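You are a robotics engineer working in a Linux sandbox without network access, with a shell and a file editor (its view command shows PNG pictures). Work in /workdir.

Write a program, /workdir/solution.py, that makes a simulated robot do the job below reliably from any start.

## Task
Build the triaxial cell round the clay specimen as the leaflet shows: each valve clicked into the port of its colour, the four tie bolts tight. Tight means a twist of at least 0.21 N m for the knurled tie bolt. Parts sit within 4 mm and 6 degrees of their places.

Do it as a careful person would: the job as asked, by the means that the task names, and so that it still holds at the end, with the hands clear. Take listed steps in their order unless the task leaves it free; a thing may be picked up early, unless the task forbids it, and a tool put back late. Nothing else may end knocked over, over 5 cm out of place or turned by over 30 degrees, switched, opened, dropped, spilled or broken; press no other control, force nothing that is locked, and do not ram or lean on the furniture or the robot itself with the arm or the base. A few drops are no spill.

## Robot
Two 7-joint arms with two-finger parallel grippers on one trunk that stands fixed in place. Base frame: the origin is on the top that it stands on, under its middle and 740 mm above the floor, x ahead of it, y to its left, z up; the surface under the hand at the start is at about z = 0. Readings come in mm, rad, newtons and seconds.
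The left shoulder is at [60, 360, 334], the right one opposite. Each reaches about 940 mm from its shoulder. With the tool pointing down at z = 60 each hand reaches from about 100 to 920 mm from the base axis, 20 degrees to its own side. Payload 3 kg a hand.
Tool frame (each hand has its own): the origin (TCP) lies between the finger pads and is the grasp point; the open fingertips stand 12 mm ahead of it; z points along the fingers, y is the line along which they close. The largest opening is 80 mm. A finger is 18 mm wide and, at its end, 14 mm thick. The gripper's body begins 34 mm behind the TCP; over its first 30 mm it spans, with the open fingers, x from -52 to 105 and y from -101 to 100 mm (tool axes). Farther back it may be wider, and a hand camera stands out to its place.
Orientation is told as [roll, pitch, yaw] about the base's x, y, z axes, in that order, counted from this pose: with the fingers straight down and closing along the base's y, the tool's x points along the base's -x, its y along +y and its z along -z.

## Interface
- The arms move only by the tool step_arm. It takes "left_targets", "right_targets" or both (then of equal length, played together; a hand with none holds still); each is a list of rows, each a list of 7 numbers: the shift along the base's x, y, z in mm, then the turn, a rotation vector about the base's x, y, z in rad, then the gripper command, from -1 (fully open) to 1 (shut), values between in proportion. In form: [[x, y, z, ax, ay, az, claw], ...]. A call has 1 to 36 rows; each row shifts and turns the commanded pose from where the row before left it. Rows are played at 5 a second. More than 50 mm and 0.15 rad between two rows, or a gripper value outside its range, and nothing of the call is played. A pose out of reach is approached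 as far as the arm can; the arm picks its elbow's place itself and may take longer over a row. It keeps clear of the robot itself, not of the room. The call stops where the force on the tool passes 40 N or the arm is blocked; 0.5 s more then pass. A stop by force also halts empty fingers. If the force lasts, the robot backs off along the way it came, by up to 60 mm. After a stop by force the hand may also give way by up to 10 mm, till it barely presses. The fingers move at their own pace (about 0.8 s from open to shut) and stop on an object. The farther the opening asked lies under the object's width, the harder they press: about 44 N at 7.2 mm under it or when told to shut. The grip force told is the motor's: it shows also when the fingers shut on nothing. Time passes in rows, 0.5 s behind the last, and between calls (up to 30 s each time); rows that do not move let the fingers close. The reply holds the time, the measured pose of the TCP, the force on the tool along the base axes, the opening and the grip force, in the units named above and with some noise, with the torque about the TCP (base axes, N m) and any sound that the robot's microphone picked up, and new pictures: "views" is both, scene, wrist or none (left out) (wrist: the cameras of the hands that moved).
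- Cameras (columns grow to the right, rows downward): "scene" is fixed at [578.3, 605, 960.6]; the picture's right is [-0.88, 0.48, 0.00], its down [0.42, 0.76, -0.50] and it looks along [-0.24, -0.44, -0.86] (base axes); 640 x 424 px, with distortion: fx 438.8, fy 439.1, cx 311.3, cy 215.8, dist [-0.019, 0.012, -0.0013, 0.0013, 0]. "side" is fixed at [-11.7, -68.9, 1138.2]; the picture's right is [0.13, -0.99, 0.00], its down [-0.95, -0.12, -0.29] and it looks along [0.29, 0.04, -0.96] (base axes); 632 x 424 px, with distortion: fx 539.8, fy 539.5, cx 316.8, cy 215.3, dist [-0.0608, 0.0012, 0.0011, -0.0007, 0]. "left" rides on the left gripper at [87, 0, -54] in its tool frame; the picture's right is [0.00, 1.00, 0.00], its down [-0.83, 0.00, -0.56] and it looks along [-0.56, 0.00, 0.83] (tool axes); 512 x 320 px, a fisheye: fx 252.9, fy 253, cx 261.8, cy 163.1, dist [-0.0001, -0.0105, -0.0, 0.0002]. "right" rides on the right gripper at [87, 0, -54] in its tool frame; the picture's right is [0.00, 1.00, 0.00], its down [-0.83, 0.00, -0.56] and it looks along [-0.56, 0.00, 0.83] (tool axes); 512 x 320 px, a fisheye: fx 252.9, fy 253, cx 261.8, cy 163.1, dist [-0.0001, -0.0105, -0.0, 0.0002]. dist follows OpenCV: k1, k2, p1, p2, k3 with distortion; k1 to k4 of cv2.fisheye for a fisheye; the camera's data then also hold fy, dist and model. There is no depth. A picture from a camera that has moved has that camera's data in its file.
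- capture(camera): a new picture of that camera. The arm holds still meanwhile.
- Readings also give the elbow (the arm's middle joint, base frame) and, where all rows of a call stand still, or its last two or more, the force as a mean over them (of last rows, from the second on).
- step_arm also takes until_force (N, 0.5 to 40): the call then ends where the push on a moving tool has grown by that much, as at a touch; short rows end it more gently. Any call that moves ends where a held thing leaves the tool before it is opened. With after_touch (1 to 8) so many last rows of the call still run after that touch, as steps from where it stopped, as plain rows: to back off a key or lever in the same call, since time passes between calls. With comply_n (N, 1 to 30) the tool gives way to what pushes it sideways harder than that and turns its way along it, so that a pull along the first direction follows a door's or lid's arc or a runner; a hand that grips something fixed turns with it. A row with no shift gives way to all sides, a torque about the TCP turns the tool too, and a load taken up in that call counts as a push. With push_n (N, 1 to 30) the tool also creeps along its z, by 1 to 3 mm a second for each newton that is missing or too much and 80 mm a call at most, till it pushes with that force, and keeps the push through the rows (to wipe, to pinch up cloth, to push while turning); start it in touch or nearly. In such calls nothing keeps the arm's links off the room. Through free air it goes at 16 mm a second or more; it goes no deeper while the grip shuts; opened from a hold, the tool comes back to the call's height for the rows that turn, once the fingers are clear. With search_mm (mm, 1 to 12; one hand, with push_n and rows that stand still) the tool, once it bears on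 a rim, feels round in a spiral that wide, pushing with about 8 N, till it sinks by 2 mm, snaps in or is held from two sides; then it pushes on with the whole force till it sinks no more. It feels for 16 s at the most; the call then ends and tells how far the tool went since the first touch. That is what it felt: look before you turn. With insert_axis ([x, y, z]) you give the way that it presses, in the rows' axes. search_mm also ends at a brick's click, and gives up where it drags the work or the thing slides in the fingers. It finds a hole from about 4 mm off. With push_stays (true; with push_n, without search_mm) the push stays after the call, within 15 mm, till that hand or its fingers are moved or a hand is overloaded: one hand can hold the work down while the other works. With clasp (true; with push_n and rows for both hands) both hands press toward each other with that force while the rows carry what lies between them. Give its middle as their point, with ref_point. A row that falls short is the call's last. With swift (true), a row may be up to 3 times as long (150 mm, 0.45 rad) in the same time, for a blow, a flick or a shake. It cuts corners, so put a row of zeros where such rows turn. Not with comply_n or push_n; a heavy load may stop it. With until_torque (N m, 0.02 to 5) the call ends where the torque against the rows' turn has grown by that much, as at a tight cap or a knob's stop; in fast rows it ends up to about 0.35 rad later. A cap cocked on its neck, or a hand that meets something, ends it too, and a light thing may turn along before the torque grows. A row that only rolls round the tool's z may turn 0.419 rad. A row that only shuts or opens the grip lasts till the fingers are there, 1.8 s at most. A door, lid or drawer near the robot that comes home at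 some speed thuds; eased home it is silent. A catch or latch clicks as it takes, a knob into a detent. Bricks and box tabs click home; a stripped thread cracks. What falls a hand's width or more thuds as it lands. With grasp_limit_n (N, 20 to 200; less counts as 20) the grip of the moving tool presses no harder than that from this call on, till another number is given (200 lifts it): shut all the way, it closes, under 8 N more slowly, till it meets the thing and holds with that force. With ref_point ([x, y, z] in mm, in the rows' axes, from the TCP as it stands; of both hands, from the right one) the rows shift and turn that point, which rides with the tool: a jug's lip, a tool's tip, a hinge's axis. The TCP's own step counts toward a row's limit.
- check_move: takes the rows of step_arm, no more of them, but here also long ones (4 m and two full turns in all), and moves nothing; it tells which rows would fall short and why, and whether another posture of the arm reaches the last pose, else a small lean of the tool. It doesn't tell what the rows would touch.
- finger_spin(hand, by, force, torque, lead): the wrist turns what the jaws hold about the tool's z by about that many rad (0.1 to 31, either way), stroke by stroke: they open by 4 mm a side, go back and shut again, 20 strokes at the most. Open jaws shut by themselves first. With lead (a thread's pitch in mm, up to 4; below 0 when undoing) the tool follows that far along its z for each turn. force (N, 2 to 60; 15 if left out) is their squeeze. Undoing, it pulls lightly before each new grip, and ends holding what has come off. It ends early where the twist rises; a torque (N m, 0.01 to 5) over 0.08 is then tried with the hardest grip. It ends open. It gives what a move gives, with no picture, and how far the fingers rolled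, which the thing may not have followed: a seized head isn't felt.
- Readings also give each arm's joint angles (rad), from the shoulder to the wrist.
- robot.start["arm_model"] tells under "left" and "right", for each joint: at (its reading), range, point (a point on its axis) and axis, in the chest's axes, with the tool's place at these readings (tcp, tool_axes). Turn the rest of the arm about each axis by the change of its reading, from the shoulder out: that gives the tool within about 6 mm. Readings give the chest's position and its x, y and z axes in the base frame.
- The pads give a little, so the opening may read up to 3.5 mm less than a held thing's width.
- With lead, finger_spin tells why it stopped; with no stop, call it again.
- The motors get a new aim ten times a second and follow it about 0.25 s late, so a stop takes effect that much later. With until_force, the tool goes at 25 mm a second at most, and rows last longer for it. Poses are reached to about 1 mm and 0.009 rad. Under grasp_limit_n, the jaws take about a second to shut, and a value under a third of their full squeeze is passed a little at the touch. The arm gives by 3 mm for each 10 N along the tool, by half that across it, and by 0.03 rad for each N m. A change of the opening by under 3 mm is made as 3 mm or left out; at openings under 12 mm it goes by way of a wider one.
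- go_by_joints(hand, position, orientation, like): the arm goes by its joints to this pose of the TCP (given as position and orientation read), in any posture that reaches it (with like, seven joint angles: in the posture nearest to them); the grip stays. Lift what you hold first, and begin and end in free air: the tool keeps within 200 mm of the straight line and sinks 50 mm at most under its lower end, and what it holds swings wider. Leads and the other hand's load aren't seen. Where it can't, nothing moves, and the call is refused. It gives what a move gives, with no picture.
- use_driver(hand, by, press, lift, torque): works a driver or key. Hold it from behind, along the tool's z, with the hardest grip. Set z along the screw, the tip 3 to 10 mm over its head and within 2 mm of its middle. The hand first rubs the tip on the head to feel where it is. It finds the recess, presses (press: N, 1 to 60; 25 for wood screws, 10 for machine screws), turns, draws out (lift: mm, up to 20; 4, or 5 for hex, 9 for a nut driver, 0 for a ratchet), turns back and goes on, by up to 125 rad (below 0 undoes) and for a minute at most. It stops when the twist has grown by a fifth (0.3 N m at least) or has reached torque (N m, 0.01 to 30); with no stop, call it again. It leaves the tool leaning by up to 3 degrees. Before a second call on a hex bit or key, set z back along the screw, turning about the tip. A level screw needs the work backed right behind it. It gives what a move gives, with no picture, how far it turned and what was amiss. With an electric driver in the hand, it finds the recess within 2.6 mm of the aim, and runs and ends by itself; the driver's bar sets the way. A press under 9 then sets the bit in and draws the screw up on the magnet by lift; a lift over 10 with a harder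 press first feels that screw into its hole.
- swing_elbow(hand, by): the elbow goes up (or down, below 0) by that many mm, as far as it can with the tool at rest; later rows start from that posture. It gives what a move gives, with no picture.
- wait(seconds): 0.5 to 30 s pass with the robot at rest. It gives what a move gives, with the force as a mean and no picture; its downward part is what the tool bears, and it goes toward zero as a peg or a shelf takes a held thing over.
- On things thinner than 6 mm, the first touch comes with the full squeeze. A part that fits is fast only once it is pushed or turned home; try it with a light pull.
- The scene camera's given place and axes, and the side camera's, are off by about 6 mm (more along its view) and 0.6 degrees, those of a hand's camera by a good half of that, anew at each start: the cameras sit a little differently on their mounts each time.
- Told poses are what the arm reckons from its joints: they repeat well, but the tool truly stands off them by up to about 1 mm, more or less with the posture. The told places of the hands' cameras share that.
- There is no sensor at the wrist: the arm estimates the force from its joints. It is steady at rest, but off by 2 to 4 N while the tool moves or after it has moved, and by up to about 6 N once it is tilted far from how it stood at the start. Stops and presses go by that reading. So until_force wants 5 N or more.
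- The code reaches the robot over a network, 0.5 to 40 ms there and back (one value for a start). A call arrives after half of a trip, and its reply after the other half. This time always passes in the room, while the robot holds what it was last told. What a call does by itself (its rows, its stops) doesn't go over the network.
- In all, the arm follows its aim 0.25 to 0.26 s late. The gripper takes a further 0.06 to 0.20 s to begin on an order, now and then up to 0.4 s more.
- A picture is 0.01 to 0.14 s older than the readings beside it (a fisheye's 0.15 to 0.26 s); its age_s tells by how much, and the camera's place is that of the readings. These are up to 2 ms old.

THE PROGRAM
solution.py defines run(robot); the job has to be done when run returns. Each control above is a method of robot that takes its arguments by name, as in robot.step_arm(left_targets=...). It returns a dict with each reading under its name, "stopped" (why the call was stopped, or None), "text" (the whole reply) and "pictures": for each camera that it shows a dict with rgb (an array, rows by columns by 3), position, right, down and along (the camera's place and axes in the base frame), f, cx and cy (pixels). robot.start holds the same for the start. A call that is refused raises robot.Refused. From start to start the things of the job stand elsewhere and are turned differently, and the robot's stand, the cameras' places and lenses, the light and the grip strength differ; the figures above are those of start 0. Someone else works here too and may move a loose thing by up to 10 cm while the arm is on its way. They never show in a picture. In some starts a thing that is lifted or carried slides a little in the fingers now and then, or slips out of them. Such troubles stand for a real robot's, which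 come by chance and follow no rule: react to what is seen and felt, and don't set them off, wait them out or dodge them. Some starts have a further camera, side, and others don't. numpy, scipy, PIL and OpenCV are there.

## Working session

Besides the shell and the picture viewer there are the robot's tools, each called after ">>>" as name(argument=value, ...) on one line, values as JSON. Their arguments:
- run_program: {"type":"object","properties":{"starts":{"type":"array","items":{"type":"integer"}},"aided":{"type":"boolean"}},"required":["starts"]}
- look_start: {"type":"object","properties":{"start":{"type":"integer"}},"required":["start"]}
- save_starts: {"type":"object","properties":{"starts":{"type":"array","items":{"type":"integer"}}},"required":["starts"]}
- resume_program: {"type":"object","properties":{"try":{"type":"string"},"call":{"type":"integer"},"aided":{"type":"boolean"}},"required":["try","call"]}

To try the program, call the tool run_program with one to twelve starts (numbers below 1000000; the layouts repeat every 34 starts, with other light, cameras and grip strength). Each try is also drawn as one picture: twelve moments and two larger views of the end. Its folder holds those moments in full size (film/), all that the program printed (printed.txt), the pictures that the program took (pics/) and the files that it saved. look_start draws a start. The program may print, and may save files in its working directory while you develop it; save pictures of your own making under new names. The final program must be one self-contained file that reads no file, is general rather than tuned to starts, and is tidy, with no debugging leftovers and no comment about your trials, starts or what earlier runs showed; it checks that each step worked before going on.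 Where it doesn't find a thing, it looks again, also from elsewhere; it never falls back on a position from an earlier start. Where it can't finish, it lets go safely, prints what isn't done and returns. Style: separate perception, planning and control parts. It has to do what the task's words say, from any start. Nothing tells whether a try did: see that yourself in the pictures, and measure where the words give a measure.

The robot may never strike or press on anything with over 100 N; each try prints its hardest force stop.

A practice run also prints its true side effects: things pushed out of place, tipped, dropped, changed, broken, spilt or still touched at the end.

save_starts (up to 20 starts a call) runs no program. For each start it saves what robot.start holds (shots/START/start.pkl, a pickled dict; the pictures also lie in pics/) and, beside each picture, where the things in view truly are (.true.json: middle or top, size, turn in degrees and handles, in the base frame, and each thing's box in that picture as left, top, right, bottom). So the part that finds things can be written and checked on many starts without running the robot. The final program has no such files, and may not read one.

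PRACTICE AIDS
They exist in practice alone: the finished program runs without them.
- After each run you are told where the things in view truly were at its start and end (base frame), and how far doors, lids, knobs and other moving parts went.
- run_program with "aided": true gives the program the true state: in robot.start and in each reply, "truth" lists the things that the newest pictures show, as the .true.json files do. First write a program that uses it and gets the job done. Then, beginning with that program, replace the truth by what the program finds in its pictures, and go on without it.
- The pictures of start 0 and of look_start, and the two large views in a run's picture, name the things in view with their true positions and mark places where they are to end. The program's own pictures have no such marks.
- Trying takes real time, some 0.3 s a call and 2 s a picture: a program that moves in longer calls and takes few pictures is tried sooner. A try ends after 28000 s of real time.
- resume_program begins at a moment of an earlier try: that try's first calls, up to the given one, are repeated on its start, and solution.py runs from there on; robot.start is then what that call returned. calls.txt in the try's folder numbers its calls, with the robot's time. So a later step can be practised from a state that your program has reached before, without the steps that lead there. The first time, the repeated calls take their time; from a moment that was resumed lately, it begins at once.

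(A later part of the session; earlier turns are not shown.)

```bash
cd /workdir; cat src/d2_looks.py src/d3_find.py src/d4_stock.py
```

```text
# ============================================================================
# Perception: what the parts look like
# ============================================================================

def outline(x, y, z):
    corners = [vec(x[i], y[j], z) for i, j in ((0, 0), (1, 0), (1, 1), (0, 1))]
    return list(zip(corners, corners[1:] + corners[:1]))


def box_edges(solid):
    (x, y, z) = np.array([solid.pose.p - solid.half, solid.pose.p + solid.half]).T
    return outline(x, y, z[0]) + outline(x, y, z[1])


def grid(x, y, z):
    return np.array(list(itertools.product(*map(np.atleast_1d, (x, y, z)))), float)


def trace(rims, lines, spacing):
    """Points along level circles (radius, centre) and straight lines, with their directions."""
    points, tangents = [np.zeros((0, 3))], [np.zeros((0, 3))]
    for radius, centre in rims:
        spokes = circle(1, 0, int(np.clip(2 * np.pi * radius / spacing, 10, 120)))
        points.append(radius * spokes + (centre if np.ndim(centre) else centre * EZ))
        tangents.append(np.cross(EZ, spokes))
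    for a, b in lines:
        a, b = vec(a), vec(b)
        count = int(np.clip(norm(b - a) / spacing, 3, 50))
        points.append(np.linspace(a, b, count + 2)[1:-1])
        tangents.append(np.tile(unit(b - a), (count, 1)))
    return np.vstack(points), np.vstack(tangents)


# A way for a part to lie, turned by up to swing either way, and the clues that give it away.
# A clue is (paint, points) that have that paint, ("not " + paint, points), or
# ("edge", points, directions).  The search goes through them in their order.
Rest = namedtuple("Rest", "pose swing clues")


class Look:
    """A part's edges, for measuring its pose, and its rests, the usual one first, for searching."""

    def __init__(self, rests, rims=(), walls=(), lines=(), least=0.55):
        self.rests, self.rims, self.walls, self.lines, self.least = rests, list(rims), walls, list(lines), least

    def edges(self, eye, spacing):
        """Edge points and directions as seen from a point in the part's frame."""
        lines = list(self.lines)
        for radius, bottom, top in self.walls:
            if norm(eye[:2]) > 1.5 * radius:
                for side in (1, -1):
                    foot = radius * heading(bearing(eye) + side * np.arccos(radius / norm(eye[:2])))
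                    lines.append((foot + bottom * EZ, foot + top * EZ))
        return trace(self.rims, lines, spacing)


def edge_clue(rims=(), lines=(), spacing=8):
    return ("edge", *trace(rims, lines, spacing))


def upright(clues, height=0.0, swing=0.0):
    return Rest(Pose(height * EZ), swing, clues)


def on_its_side(kind, clues=(), slope=0.0):
    sections = TURNED[kind]
    radius, bottom, top = sections[-1]
    sides = [(vec(0, s * r, a), vec(0, s * r, b)) for r, a, b in sections for s in (1, -1)]
    edges = edge_clue(lines=sides + [(vec(0, -radius, top), vec(0, radius, top))], spacing=max(top / 12, 4))
    R = turn(EY * (np.pi / 2 - slope))
    return Rest(Pose(radius * EZ - bottom * R[2, 2] * EZ - top / 2 * R[0, 2] * EX, R), np.pi, [*clues, edges])


def on_its_head(kind, clues=()):
    radius, bottom, top = TURNED[kind][-1]
    return Rest(Pose(top * EZ, turn(EY * np.pi)), 0.0, [*clues, edge_clue([(radius, bottom)], spacing=4)])


def painted(paint, radius, bottom, top):
    """Clues to a section of a round part that lies on its side."""
    along = np.linspace(bottom, top, 5)[[2, 1, 3]]
    return [(paint, grid(0, (0, -0.6 * radius, 0.6 * radius), along)),
            ("not " + paint, np.vstack([grid(0, (-radius - 7, radius + 7), along[1:]), grid(0, (-6, 6), top + 7)]))]


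def valve_look(colour):
    head, beside = painted(colour, *TURNED["valve"][-1])
    body = ("yellow", grid(0, (-4, 4), (16, 22, 28)))
    lying = on_its_side("valve", [head, body, (beside[0], np.vstack([beside[1], grid(0, 0, (2, 6))]))], np.radians(5))
    upended = on_its_head("valve", [(colour, circle(8.5, 36, 8)), ("yellow", circle(6, 13, 6)), (beside[0], circle(22, 40, 8))])
    return Look([lying, upended], [(8, 47), (9.8, 45), (9.8, 32), (8, 11.8), (2.5, 0)], [(4, 3, 12), (8, 12, 32), (9.8, 32, 45)])


def block_look(kind, holes, patches):
    edges = box_edges(SHAPES[kind][0])
    return Look([upright([("wood", patches), edge_clue(lines=edges[4:], spacing=15)], swing=np.pi / 2)], holes, lines=edges)


def leaflet_look():
    sides = [LEAFLET_FACE([a, b]) for a, b in outline((0, 297), (-210, 210), 0)]
    margin = LEAFLET_FACE(np.vstack([grid(8, (0, -100, 100), 0), grid((12, 90), (-203, 203), 0)]))
    beside = np.vstack([grid(-14, (0, -100, 100, -200, 200), 0), LEAFLET_FACE(grid((12, 60), (-230, 230), 0))])
    clues = [("paper", margin), ("not paper", beside), edge_clue(lines=sides[3:], spacing=25),
             edge_clue(lines=sides[::2], spacing=20)]
    return Look([upright(clues, swing=0.6)], lines=sides, least=0.45)


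def base_look():
    deck = box_edges(SHAPES["base"][0])
    discs = [(13.7, p + 0.6 * EZ) for p in PORTS]
    holes = [(4.1, p + DECK * EZ) for p in BOLT_HOLES]
    clues = [(colour, p + circle(10, 0, 6)) for colour, p in zip(COLOURS, PORTS)]
    clues += [edge_clue(discs + holes), edge_clue(lines=deck[4:], spacing=15)]
    return Look([upright(clues, swing=np.pi)], discs + holes + [(4.2, p + 0.5 * EZ) for p in PORTS], lines=deck)


def plate_look():
    face = box_edges(SHAPES["plate"][0])[4:]
    holes = [(4.6, p + PLATE_FACE * EZ) for p in BOLT_HOLES]
    clues = [("blue", circle(38, PLATE_FACE, 8)), ("not blue", circle(8, 40, 4)),
             edge_clue(lines=face, spacing=12), edge_clue(holes + [(16, 46)])]
    return Look([upright(clues, swing=np.pi)], holes + [(16, 46), (7.1, 46), (16, PLATE_FACE)], [(16, PLATE_FACE, 46)], face)


def make_looks():
    ring = [("red", circle(43, 3, 16)), ("not red", circle(31, 3, 8)), edge_clue([(46.5, 3), (39.5, 3)])]
    stone = [("cream", circle(12, 6, 6)), ("not cream", circle(28, 6, 8)), edge_clue([(19, 6.4)], spacing=5)]
    specimen = [("brown", circle(12, 70, 6)), ("brown", circle(12, 8, 6)), edge_clue([(19, 76)], spacing=5)]
    cap = [edge_clue([(19, 21)], spacing=6), edge_clue([(8.85, 21)], spacing=4), ("grey", circle(13, 21, 6))]
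    chamber = [edge_clue([(46, z)], spacing=12) for z in (115.7, 25, 140)]
    bolt = [("yellow", circle(8, 185, 6)), edge_clue([(14, 191)], spacing=4)]
    anvil = [("dark", circle(7, 16, 6)), ("not dark", circle(28, 11, 8))]
    return {
        "base": base_look(),
        "plate": plate_look(),
        "leaflet": leaflet_look(),
        "tray": block_look("tray", [], grid((0, -10, 115, -115), (40, -40), 8)),
        "valve stand": block_look("valve stand", [(4.8, p) for p in grid((-57, -19, 19, 57), 0, 22)],
                                  grid((0, -78, 78), (13, -13), 22)),
        "bolt rack": block_look("bolt rack", [], grid((0, -115, 115, 60, -60), (20, -20), 50)),
        **{f"valve {colour}": valve_look(colour) for colour in COLOURS},
        "ring": Look([upright(ring, 17), upright(ring)], [(46.5, 4.7), (39.9, 4.7)]),
        "stone": Look([upright(stone, 17), upright(stone)], [(19, 6.4), (19, 0)]),
        "specimen": Look([upright(specimen), on_its_side("specimen", painted("brown", 19, 0, 76))],
                         [(19, 76), (19, 0)], [(19, 0, 76)]),
        "cap": Look([upright(cap), on_its_head("cap", cap[2:]), on_its_side("cap")],
                    [(19, 21), (8.85, 21), (19, 0)], [(19, 0, 21)]),
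        "chamber": Look([upright(chamber)], [(46, z) for z in (0, 25, 35.5, 105.7, 115.7, 140)], [(46, 0, 140)], least=0.4),
        "bolt": Look([upright(bolt, 6), on_its_side("bolt", painted("yellow", 13, 171, 191), 0.06)],
                     [(13.75, 191), (13.75, 175)], [(13.75, 175, 191), (4, 0, 167)]),
        "piston": Look([upright([edge_clue([(5.5, 114.5)], spacing=2)], 6), on_its_side("piston")],
                       [(4.5, 115), (6, 113.5)], [(6, 3, 113)]),
        "anvil": Look([upright(anvil + [edge_clue([(12.5, 20)], spacing=4)]), on_its_head("anvil", anvil),
                       on_its_side("anvil", painted("dark", 13, 0, 22))],
                      [(13, 0), (13, 19.5), (10.5, 22)], [(13, 0, 19.5)]),
    }


LOOKS = make_looks()


def look_of(name):
    return LOOKS.get(name) or LOOKS.get(kind_of(name))


# ============================================================================
# Perception: searching and measuring
# ============================================================================

def clue_values(views, clue, p, R):
    """How well a clue holds, from 0 to 1, for a part at positions p and rotations R."""
    name, points = clue[:2]
    places = points @ np.swapaxes(R, -1, -2) + p[:, None]
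    middles = places.mean(1)
    worth = np.array([v.sees(middles) / norm(middles - v.camera.p) ** 7 for v in views])
    worth = worth / (worth.max(0) + 1e-40) if len(views) > 1 else np.ones((1, len(p)))
    total, weight = np.zeros(places.shape[:2]), np.full(places.shape[:2], 1e-3)
    for view, share in zip(views, worth):
        use = np.flatnonzero(share > 0.12)
        pixels = view.pixels(places[use])
        if name == "edge":
            dx, dy = np.moveaxis(unit(view.pixels(places[use] + clue[2] @ np.swapaxes(R[use], -1, -2)) - pixels), -1, 0)
            value = dot(view.sample(view.layer("grain"), pixels), np.stack([dy * dy - dx * dx, -2 * dx * dy], -1))
        else:
            value = view.sample(view.layer(name.split()[-1]), pixels)
            value = 1 - value if name.startswith("not") else value
        seen = view.sees(places[use], pixels) * share[use, None]
        total[use] += value * seen
        weight[use] += seen
    counted = weight > 0.01
    return (total / weight).sum(1) / np.maximum(counted.sum(1), 0.6 * len(points))


def best_of(scores, count):
    """The indices of the best scores, with no leaning among those that are much alike."""
    return np.argsort(np.random.default_rng(0).uniform(0, 0.01, len(scores)) - scores)[:count]


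def search(views, rest, centre, reach, count=3):
    """The likeliest poses of a part that rests so within reach (x, y) of centre, with their scores."""
    step = np.clip(1.7 * min(v.mm_per_pixel(centre) for v in views), 1.5, 3.0)
    p = grid(*(np.arange(c - r, c + r, step) for c, r in zip(centre, np.broadcast_to(reach, 2))), 0)
    R = np.broadcast_to(rest.pose.R, (len(p), 3, 3))
    if rest.swing:
        paint, points = rest.clues[0][:2]
        anchor = rest.pose(points[0] if paint != "edge" else points[len(points) // 4])
        paint = "edgy" if paint == "edge" else paint
        spots = p[clue_values(views, (paint, anchor[None] * EZ), p, np.broadcast_to(np.eye(3), R.shape)) > 0.4]
        spots = spots[::len(spots) // 12000 + 1]
        size = max(norm(rest.pose(clue[1]) - anchor).max() for clue in rest.clues)
        yaws = turn(np.outer(np.arange(-rest.swing, rest.swing, np.clip(1.5 * step / size, 0.04, 0.15)), EZ))
        p = (spots[:, None] + yaws @ (rest.pose.p - anchor * vec(1, 1, 0))).reshape(-1, 3)
        R = np.tile(yaws @ rest.pose.R, (len(spots), 1, 1))
    else:
        p = p + rest.pose.p
    score = np.zeros(len(p))
    for clue, keep in zip(rest.clues, [20000, 8000] + [4000] * len(rest.clues)):
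        for first in range(0, len(p), 20000):
            part = slice(first, first + 20000)
            score[part] += clue_values(views, clue, p[part], R[part]) / len(rest.clues)
        best = best_of(score, keep)
        p, R, score = p[best], R[best], score[best]
    found, best = [], np.argsort(-score)
    p, R, score = p[best], R[best], score[best]
    while len(p) and len(found) < count:
        found.append((score[0], Pose(p[0], R[0])))
        apart = norm(p - p[0]) > 12
        p, R, score = p[apart], R[apart], score[apart]
    return found


Matches = namedtuple("Matches", "view points normals pixels strength")
Measure = namedtuple("Measure", "pose quality seen")


def match_edges(view, name, pose, reach):
    """The picture's edges that lie within reach pixels of the part's visible edges."""
    eye = pose.inverse()(view.camera.p)
    points, tangents = look_of(name).edges(eye, 3 * view.mm_per_pixel(pose.p))
    places = pose(points)
    pixels = view.pixels(places)
    along = view.pixels(pose(points + tangents)) - pixels
    normals = unit(along)[:, ::-1] * [1, -1]
    shown = view.sees(places, pixels + 2 * normals) & view.sees(places, pixels - 2 * normals)
    for solid in opaque(name):
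        shown &= solid.first_hit(eye, points - eye, -0.5) > 1
    points, pixels, normals, along = points[shown], pixels[shown], normals[shown], unit(along[shown])
    offsets = np.arange(-reach - 1, reach + 1.1, 0.5)
    lines = pixels[:, None] + offsets[:, None] * normals[:, None]
    profile = sum(view.sample(view.layer("contrast"), lines + k * along[:, None]) for k in (-1, 0, 1)) / 3
    slope = norm(profile[:, 2:] - profile[:, :-2])
    before, at, after = slope[:, :-2], slope[:, 1:-1], slope[:, 2:]
    peaks = ((at >= before) & (at > after)) * np.sqrt(at) * np.exp(-(offsets[2:-2] / reach) ** 2)
    row, best = np.arange(len(points)), peaks.argmax(1)
    before, at, after = before[row, best], at[row, best], after[row, best]
    shift = offsets[2:-2][best] + np.clip(0.25 * (after - before) / (2 * at - before - after + 1e-9), -0.25, 0.25)
    strength = ramp(at, 0.008, 0.04) * (peaks[row, best] > 0)
    return Matches(view, points, normals, pixels + shift[:, None] * normals, strength)


def misfit(matches, pose, camera=None):
    return dot(matches.view.pixels(pose(matches.points), camera) - matches.pixels, matches.normals)


def solve(residuals, strength, start, spread, scale):
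    """Robust least squares for unknowns that are thought to lie within spread of nought."""
    x, free = start.copy(), np.flatnonzero(spread)
    for _ in range(4):
        r = residuals(x)
        J = np.stack([(residuals(x + 1e-4 * np.eye(len(x))[k]) - r) / 1e-4 for k in free], -1)
        weight = strength / (1 + (r / scale) ** 2) ** 2
        prior = 1 / spread[free] ** 2
        x[free] -= np.linalg.solve(J.T @ (J * weight[:, None]) + np.diag(prior), J.T @ (weight * r) + prior * x[free])
    return x


ON_TABLE = vec(20, 20, 0, 0, 0, 0.3)


def measure(views, name, guess, spread=ON_TABLE, frame=None, reach=4.0):
    """Fits a part's edges to the pictures.

    spread tells how far it may have shifted along and turned about the axes of frame.
    The quality is the share of its visible edges that the pictures bear out.
    """
    frame = frame or Pose(guess.p)
    held = frame.inverse() * guess

    def posed(x):
        return frame * Pose(x[:3], turn(x[3:])) * held

    x = np.zeros(6)
    for window in [w for w in (9.0, 6.0, 4.0, 3.0, 2.0, 1.5) if w <= reach]:
        found = [match_edges(v, name, posed(x), window) for v in views]
        strength = np.concatenate([m.strength for m in found])
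        if len(strength) < 8:
            return Measure(guess, 0.0, len(strength))
        x = solve(lambda x: np.concatenate([misfit(m, posed(x)) for m in found]), strength, x, spread, window / 2)
    off = np.concatenate([misfit(m, posed(x)) for m in found])
    return Measure(posed(x), np.mean(strength * ramp(np.abs(off), 1.4, 0.7)), len(off))


def measure_around(views, name, guess):
    """Measures a part that rests on the table, from several starts round the guess if need be."""
    best = measure(views, name, guess, reach=6)
    for shift in np.vstack([circle(4, 0, 6), circle(8, 0, 8)]):
        if best.quality > 0.65:
            break
        fit = measure(views, name, guess.shifted(shift), reach=6)
        if fit.quality > best.quality + 0.08:
            best = fit
    return best


def measure_held(view, name, held):
    """A part's pose in the hand that took the picture, where it may have slid or swung.

    The swing of a long rod that hangs from the hand does not show; it is left to be felt.
    """
    tool = view.tool
    hangs = kind_of(name) in ("bolt", "piston") and held.axis[2] < -0.9
    turns = vec(0.003, 0.0 if hangs else 0.1, 0.1 if name == "plate" else 0.003)
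    best = measure([view], name, tool * held, vec(1, 0.3, 0.15, turns), tool)
    if best.quality < look_of(name).least + 0.1 or norm(best.pose.p - tool(held.p)) > 2.5:
        for x, z, swing in itertools.product((0, -4, 4), (0, 4, 8, 12, -4), (0,) if hangs else (0, -0.15, 0.15)):
            fit = measure([view], name, tool * Pose([x, 0, z], turn(EY * swing)) * held, vec(3, 0.3, 4, turns), tool, 6)
            if fit.quality > best.quality + 0.03:
                best = fit
    return best._replace(pose=tool.inverse() * best.pose)


def calibrate(views, base):
    """Corrects a hand camera's mount by pictures of the base from several sides."""
    eye = views[0].eye
    spread = vec(4, 4, 4, 0.006, 0.006, 0.006, 20, 20, 0.3)
    x = vec(Pose().twist_to(eye.correction), 0, 0, 0)

    def posed(x):
        return Pose().nudged(x[:6]), base.nudged(vec(x[6:8], 0, 0, 0, x[8]))

    def residuals(x):
        correction, pose = posed(x)
        return np.concatenate([misfit(m, pose, m.view.told * correction) for m in found])

    own = []
    for view in views:
        rough = search([view], LOOKS["base"].rests[0], base(PORTS[0]), 15, count=1)
        own.append(measure([view], "base", rough[0][1] if rough else base, vec(9, 9, 5, 0.01, 0.01, 0.05)))
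    found = [match_edges(v, "base", m.pose, 1.5) for v, m in zip(views, own) if m.quality > 0.5]
    if len(found) < 3:
        return None
    strength = np.concatenate([m.strength for m in found])
    for scale in (30, 5, 1.5, 0.7):
        x = solve(residuals, strength, x, spread, scale)
    (eye.correction, pose), eye.calibrated = posed(x), True
    return Measure(pose, np.mean(strength * ramp(np.abs(residuals(x)), 1.4, 0.7)), len(strength))


# Larger things come first, so that what they cover is not taken for a smaller one.
STOCK = ["leaflet", "base", "plate", "tray", "bolt rack", "valve stand", "ring", "stone 1", "stone 2", "specimen",
         *BOLTS, *VALVES, "chamber", "anvil", "cap"]
FLAT_THINGS = ["base", "plate", "tray", "valve stand", "bolt rack"]
TABLE_MIDDLE, TABLE_REACH = vec(330, 0, 0), (390, 700)


def nearest_rest(name, pose):
    """The way of resting that is most like that pose."""
    return min(look_of(name).rests[::-1], key=lambda rest: abs(rest.pose.axis[2] - pose.axis[2]))


def resting_as(name, pose):
    """The way of resting that is most like that pose, at its height."""
    rest = nearest_rest(name, pose)
    return rest._replace(pose=Pose(vec(rest.pose.p[:2], pose.p[2]), rest.pose.R))


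def hiding_places(name, things, centre, reach):
    """Trials for a part that may have fallen over, and may lie on top of a flat thing."""
    rests = look_of(name).rests
    trials = [(rest, centre, reach) for rest in rests]
    for flat in FLAT_THINGS:
        if flat in things and flat != name and norm((things[flat].p - centre)[:2]) < np.max(reach) + 120:
            top = SHAPES[flat][0].at(things[flat])
            extent = np.abs(top.pose.R) @ top.half
            trials += [(rest._replace(pose=rest.pose.shifted((top.pose.p + extent) * EZ)), top.pose.p, extent[:2])
                       for rest in rests]
    return trials


def find(views, name, things, trials):
    """Searches the pictures for a part by trials (rest, centre, reach); returns its pose or None."""
    look = look_of(name)
    twins = [pose.p for other, pose in things.items() if other != name and look_of(other) is look]
    best, most = None, look.least
    for rest, middle, extent in trials:
        for score, pose in search(views, rest, middle, extent, count=4):
            if score + 1 > 2 * most and all(norm(pose.p - p) > 15 for p in twins):
                fit = measure(views, name, pose)
                if score + fit.quality > 2 * most:
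                    best, most = fit.pose, (score + fit.quality) / 2
    return best and measure_around(views, name, best).pose


def settled(name, pose):
    """The rest on the table that a part comes to when it is let go at that pose."""
    rest = nearest_rest(name, pose).pose
    middle = SHAPES[kind_of(name)][0].pose.p
    yaw = bearing(pose.axis) if abs(rest.axis[2]) < 0.8 else pose.yaw - rest.yaw
    turned = Pose.flat([0, 0, 0], yaw) * rest
    return turned.shifted((pose(middle) - turned(middle)) * [1, 1, 0])


def take_stock(views):
    """The poses of all things that the pictures of the table show."""
    things = {}
    for name in STOCK:
        pose = find(views, name, things, [(look_of(name).rests[0], TABLE_MIDDLE, TABLE_REACH)])
        if pose:
            things[name] = pose
            views = [view.behind(solids_of({name: pose})) for view in views]
    bolts = [things[name].p for name in BOLTS if name in things]
    if "bolt rack" in things and bolts:
        holes = things["bolt rack"](RACK_HOLES)
        things["piston"] = LOOKS["piston"].rests[0].pose.shifted(holes[cdist(holes, bolts).min(1).argmax()])
    return things
```

```bash
cd /workdir; cat src/f_plan.py
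```

```text
def load_spheres(name, held):
    """Spheres round a part that the tool holds at the pose held."""
    kind = kind_of(name)
    if kind == "plate":
        parts = [beads([x, -46, 10], [x, 46, 10], 14, 1.3) for x in (-46, -15, 15, 46)]
    elif kind == "ring":
        parts = [np.c_[circle(43, 2.5, 16), np.full(16, 4.5)]]
    elif kind == "chamber":
        parts = [beads([0, 0, 46], [0, 0, 94], 48), np.c_[circle(38, 9, 16), np.full(16, 10)]]
    else:
        parts = []
        for radius, bottom, top in TURNED[kind]:
            if top - bottom >= 2 * radius:
                parts.append(beads([0, 0, bottom + radius], [0, 0, top - radius], radius * 1.2, 1.5))
            else:
                half = (top - bottom) / 2
                parts.append(np.c_[circle(radius - half, bottom + half, 8), np.full(8, half + 1)])
    spheres = np.vstack(parts)
    return np.c_[held(spheres[:, :3]), spheres[:, 3]]


def robot_solids(chain):
    """The foot and column that an arm stands on."""
    foot = Pose([*chain.shoulder[:2], 0])
    shapes = [Solid.cylinder(72, 0, 80), Solid.cylinder(60, 0, 300), Solid.block((-160, 15), (-95, 95), (0, 18)),
              Solid.block((-145, 15), (-72, 72), (0, 85)), Solid.block((-115, 10), (-60, 60), (0, 120))]
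    return [s.at(foot) for s in shapes]


def keep_out(chain):
    """Spheres round an arm's foot, which the robot does not let a hand enter."""
    return np.array([vec(chain.shoulder[:2], z, 103) for z in (73, 102, 131)])


MAST = [Solid.cylinder(46, 0, 85), Solid.block((-118, 74), (-30, 30), (80, 110)),
        Solid.cylinder(21, 0, 1000).at(Pose([-4, 0, 100], turn(-EY * 0.212)))]


class Room:
    """Tells how near one arm comes to everything else.  Gaps are capped at FAR."""

    FAR = 60.0
    LINK_MARGIN = 18.0

    def __init__(self, chain, other, other_spheres, solids, shunned):
        self.chain, self.shunned = chain, shunned
        self.own = robot_solids(chain)
        self.solids = solids + MAST + robot_solids(other)
        self.other = np.vstack([other_spheres, beads(other.shoulder * [1, 1, 0.2], other.shoulder, 56, 1.2)])
        self.other[self.other[:, 3] > 40, 3] += self.LINK_MARGIN
        self.feet = [keep_out(chain), keep_out(other)]

    def gaps(self, centres, radii, solids):
        """Each sphere's distance from the solids."""
        gaps = np.full(centres.shape[:-1], self.FAR)
        radii = np.broadcast_to(radii, gaps.shape)
        for solid in solids:
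            extent = np.abs(solid.pose.R) @ (solid.half + solid.rounding * vec(1, 1, 0)) + self.FAR
            near = centres[..., 2] - radii < solid.pose.p[2] + extent[2]
            for k in (0, 1):
                near &= np.abs(centres[..., k] - solid.pose.p[k]) - radii < extent[k]
            if near.any():
                gaps[near] = np.minimum(gaps[near], solid.distance(centres[near]) - radii[near])
        return gaps

    def from_spheres(self, centres, radii, groups):
        """Each sphere's distance from groups of other spheres."""
        gaps = np.full(centres.shape[:-1], self.FAR)
        radii = np.broadcast_to(radii, gaps.shape)
        for group in groups:
            where, size = group[:, :3], group[:, 3]
            low, high = (where - size[:, None]).min(0) - self.FAR, (where + size[:, None]).max(0) + self.FAR
            near = ((centres + radii[..., None] > low) & (centres - radii[..., None] < high)).all(-1)
            if near.any():
                gaps[near] = np.minimum(gaps[near], (cdist(centres[near], where) - size).min(1) - radii[near])
        return gaps

    def tool_gaps(self, p, R, carried):
        """Gaps (..., n) of the carried spheres at tool poses, whatever the posture."""
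        centres = carried[:, :3] @ np.swapaxes(R, -1, -2) + p[..., None, :]
        return np.minimum(self.gaps(centres, carried[:, 3], self.solids + self.own),
                          2 * self.from_spheres(centres, carried[:, 3], self.feet))

    def arm_gaps(self, q, carried):
        """Gaps (..., n) of the links' spheres, then of the carried ones."""
        chain = self.chain
        centres = chain.spheres(q, carried)
        radii = vec(chain.links[:, 3], carried[:, 3])
        link = vec(chain.link_of, np.full(len(carried), 6))
        gaps = np.minimum(self.gaps(centres, radii, self.solids), self.from_spheres(centres, radii, [self.other]))
        gaps = np.minimum(gaps, 2 * self.from_spheres(centres, radii, self.feet))
        gaps[..., link == 0] = np.maximum(gaps[..., link == 0], self.FAR)
        outer, far = link >= 3, (link >= 4) & (radii > 12)
        gaps[..., outer] = np.minimum(gaps[..., outer], self.gaps(centres[..., outer, :], radii[outer], self.own))
        for k in np.flatnonzero(link <= 2):
            apart = norm(centres[..., far, :] - centres[..., k, None, :]) - radii[far] - radii[k]
            gaps[..., far] = np.minimum(gaps[..., far], apart + 10)
        lifted = np.flatnonzero(radii > 8)
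        gaps[..., lifted] = np.minimum(gaps[..., lifted], centres[..., lifted, 2] - radii[lifted])
        return gaps, centres[..., 2] - radii


def ease(gaps, radii):
    """One figure for a set of gaps, in which fingers need less room than links.

    15 is comfortable and 3 is the least that will do.
    """
    return (gaps * np.interp(radii, [5, 12, 25, 45], [3.5, 1.5, 1.3, 0.6])).min(-1)


def crowding(clearance):
    return np.where(clearance < 3, np.inf, np.maximum(18 - clearance, 0) ** 2 / 25)


def between(way, count):
    """Positions and rotations at count steps along each leg of a way of poses."""
    p, R = [way[0].p], [way[0].R]
    share = np.arange(1, count + 1)[:, None] / count
    for a, b in zip(way, way[1:]):
        twist = a.twist_to(b)
        p.extend(a.p + share * twist[:3])
        R.extend(turn(share * twist[3:]) @ a.R)
    return np.array(p), np.array(R)


# A way is a list of tool poses joined by straight moves.  It is entered at its last pose.
Option = namedtuple("Option", "cost way note")
Plan = namedtuple("Plan", "cost hand option entry inner")


def follow(room, q, p, R, carried):
    """Costs of running through the poses (n, steps) from postures q, and the last postures."""
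    chain = room.chain
    radii = vec(chain.links[:, 3], carried[:, 3])
    cost, worst = np.zeros(len(q)), np.full(len(q), np.inf)
    q = q.copy()
    for k in range(p.shape[1]):
        live = np.flatnonzero(np.isfinite(cost))
        moved = chain.track(q[live], p[live, k], R[live, k])
        slack = chain.slack(moved)
        sound = (slack > 0.04) & (np.abs(moved - q[live]).max(-1) < 0.6) & (moved[:, 3] > 0.62)
        sound &= norm(chain.forward(moved)[0] - p[live, k]) < 1.5
        q[live] = moved
        worst[live] = np.minimum(worst[live], ease(room.arm_gaps(moved, carried)[0], radii))
        strain = 25 * np.maximum(0.3 - slack, 0) ** 2 + 6 * np.maximum(1.0 - moved[:, 3], 0) ** 2
        cost[live] = np.where(sound & (worst[live] >= 3), np.maximum(cost[live], strain), np.inf)
    return cost + crowding(worst), q


def same_pose(pose, p, R):
    return (norm(p - pose.p) < 12) & (np.abs(R - pose.R).max((-1, -2)) < 0.12)


def best_ways(room, hand, options, carried, now, steps=4, enough=3):
    """The cheapest options with postures for them, best first."""
    chain = room.chain
    if not options:
        return []
    p, R = map(np.array, zip(*(between(o.way, steps) for o in options)))
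    own_cost = np.array([o.cost for o in options])
    bound = own_cost + crowding(ease(room.tool_gaps(p, R, carried), carried[:, 3]).min(-1))
    order = [k for k in np.argsort(bound, kind="stable") if np.isfinite(bound[k])]
    plans = []
    for first in range(0, len(order), 12):
        batch = np.array(order[first:first + 12])
        if len(plans) >= enough and plans[0].cost < bound[batch[0]] + 1.5:
            break
        which, inner = chain.postures(p[batch, 0], R[batch, 0])
        keep = chain.slack(inner) > 0.04
        which, inner = batch[which[keep]], inner[keep]
        if not len(inner):
            continue
        cost, entry = follow(room, inner, p[which], R[which], carried)
        middle = (chain.low + chain.high) / 2
        cost += own_cost[which] + 0.25 * np.abs(entry - now).max(-1) + 0.1 * norm(entry - now)
        cost += 0.15 * ((inner - middle)[:, [0, 2, 4]] ** 2).sum(-1)
        for posture in room.shunned:
            cost += 8 * (np.minimum(norm(entry - posture), norm(inner - posture)) < 0.7)
            cost += 4 * same_pose(chain.pose(posture), p[which], R[which]).any(-1)
        for k in np.unique(which):
            best = min(np.flatnonzero(which == k), key=cost.__getitem__)
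            if np.isfinite(cost[best]):
                plans.append(Plan(cost[best], hand, options[k], entry[best], inner[best]))
        plans.sort(key=lambda plan: plan.cost)
    return plans


class Router:
    """Finds postures that lead from one posture to another by straight joint moves.

    The tool keeps well away from everything where it can, and near upright if asked.
    """

    # Tries, gap to keep, height to keep and lean allowed, from generous to tight.
    STAGES = ((40, 35, 160, 0.35), (80, 25, 120, 0.7), (500, 15, 60, 1.5))

    def __init__(self, room, start, goal, carried, upright, rng):
        self.room, self.chain, self.carried, self.upright, self.rng = room, room.chain, carried, upright, rng
        self.ends = np.array([start, goal])
        self.end_gaps, self.end_heights = (np.min(v, -1) for v in room.arm_gaps(self.ends, carried))
        self.end_lean = self.lean(self.ends).max()

    def lean(self, q):
        return angle_between(self.chain.forward(q)[1][..., 2], -EZ)

    def advance(self, a, b, stage):
        """The farthest posture that is come to on the way from a to b."""
        _, margin, floor, lean = stage
        q = np.linspace(a, b, int(np.abs(b - a).max() / 0.04) + 3)
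        gaps, heights = self.room.arm_gaps(q, self.carried)
        away = np.abs(q[:, None] - self.ends).max(-1)
        fits = gaps.min(-1) >= np.minimum(margin, (self.end_gaps - 2 + 50 * away).min(-1))
        fits &= heights.min(-1) >= np.minimum(floor, (self.end_heights - 8 + 120 * away).min(-1))
        fits &= self.lean(q) < self.end_lean + lean + (0 if self.upright else 0.6)
        return b if fits.all() else q[max(fits.argmin() - 3, 0)]

    def sample(self, near):
        """A random posture, mostly with the tool higher and more upright than in posture near."""
        rng, chain = self.rng, self.chain
        q = near + rng.normal(0, rng.uniform(0.1, 0.7), 7)
        if rng.uniform() < 0.7:
            raised = chain.forward(near)[0] + vec(rng.normal(0, 70, 2), rng.uniform(0, 250))
            for share in (0.25, 0.5, 1.0):
                p, R = chain.forward(q)
                q = chain.track(q, p + share * (raised - p), turn(share * np.cross(R[:, 2], -EZ)) @ R, 1)
        return np.clip(q, chain.low + 0.08, chain.high - 0.08)

    def connect(self, stage):
        """Grows a tree of paths from either end until the two meet."""
        trees = [[[end]] for end in self.ends]

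        def nearest(tree, q):
            return min(tree, key=lambda path: norm(path[-1] - q))

        grown = trees[0][0]
        for k in range(stage[0]):
            met = nearest(trees[1 - k % 2], grown[-1])
            if self.advance(grown[-1], met[-1], stage) is met[-1]:
                return grown + met[::-1] if k % 2 == 0 else met + grown[::-1]
            tree = trees[1 - k % 2]
            pool = tree if self.rng.uniform() < 0.7 else trees[k % 2]
            target = self.sample(pool[self.rng.integers(len(pool))][-1])
            grown = nearest(tree, target)
            step = self.advance(grown[-1], target, stage)
            if norm(step - grown[-1]) > 0.1:
                grown = grown + [step]
                tree.append(grown)
        return None

    def shortened(self, path, stage):
        """The path without needless corners, and with the others cut as far as they can be."""
        k = 1
        while k < len(path) - 1:
            before, corner, after = path[k - 1:k + 2]
            middle = (before + after) / 2
            for share in (1.0, 0.7, 0.4, 0.0):
                cut = corner + share * (middle - corner)
                if self.advance(before, cut, stage) is cut and self.advance(cut, after, stage) is after:
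                    break
            path[k:k + 1] = [] if share == 1.0 else [cut]
            k += share != 1.0
        return path

    def route(self):
        """The postures after the start, or None."""
        for stage in self.STAGES:
            path = self.connect(stage)
            if path:
                return self.shortened(self.shortened(path, stage), stage)[1:]
        return None


def legs(chain, start, goal):
    """A straight joint move, cut into pieces in which the tool goes nearly straight."""
    p = chain.forward(np.linspace(start, goal, 9))[0]
    bulge = norm(p - np.linspace(p[0], p[-1], 9)).max()
    if bulge < 90 and p[:, 2].min() > min(p[0, 2], p[-1, 2]) - 25 and np.abs(goal - start)[:6].max() < 1.6:
        return [goal]
    middle = (start + goal) / 2
    return legs(chain, start, middle) + legs(chain, middle, goal)
```

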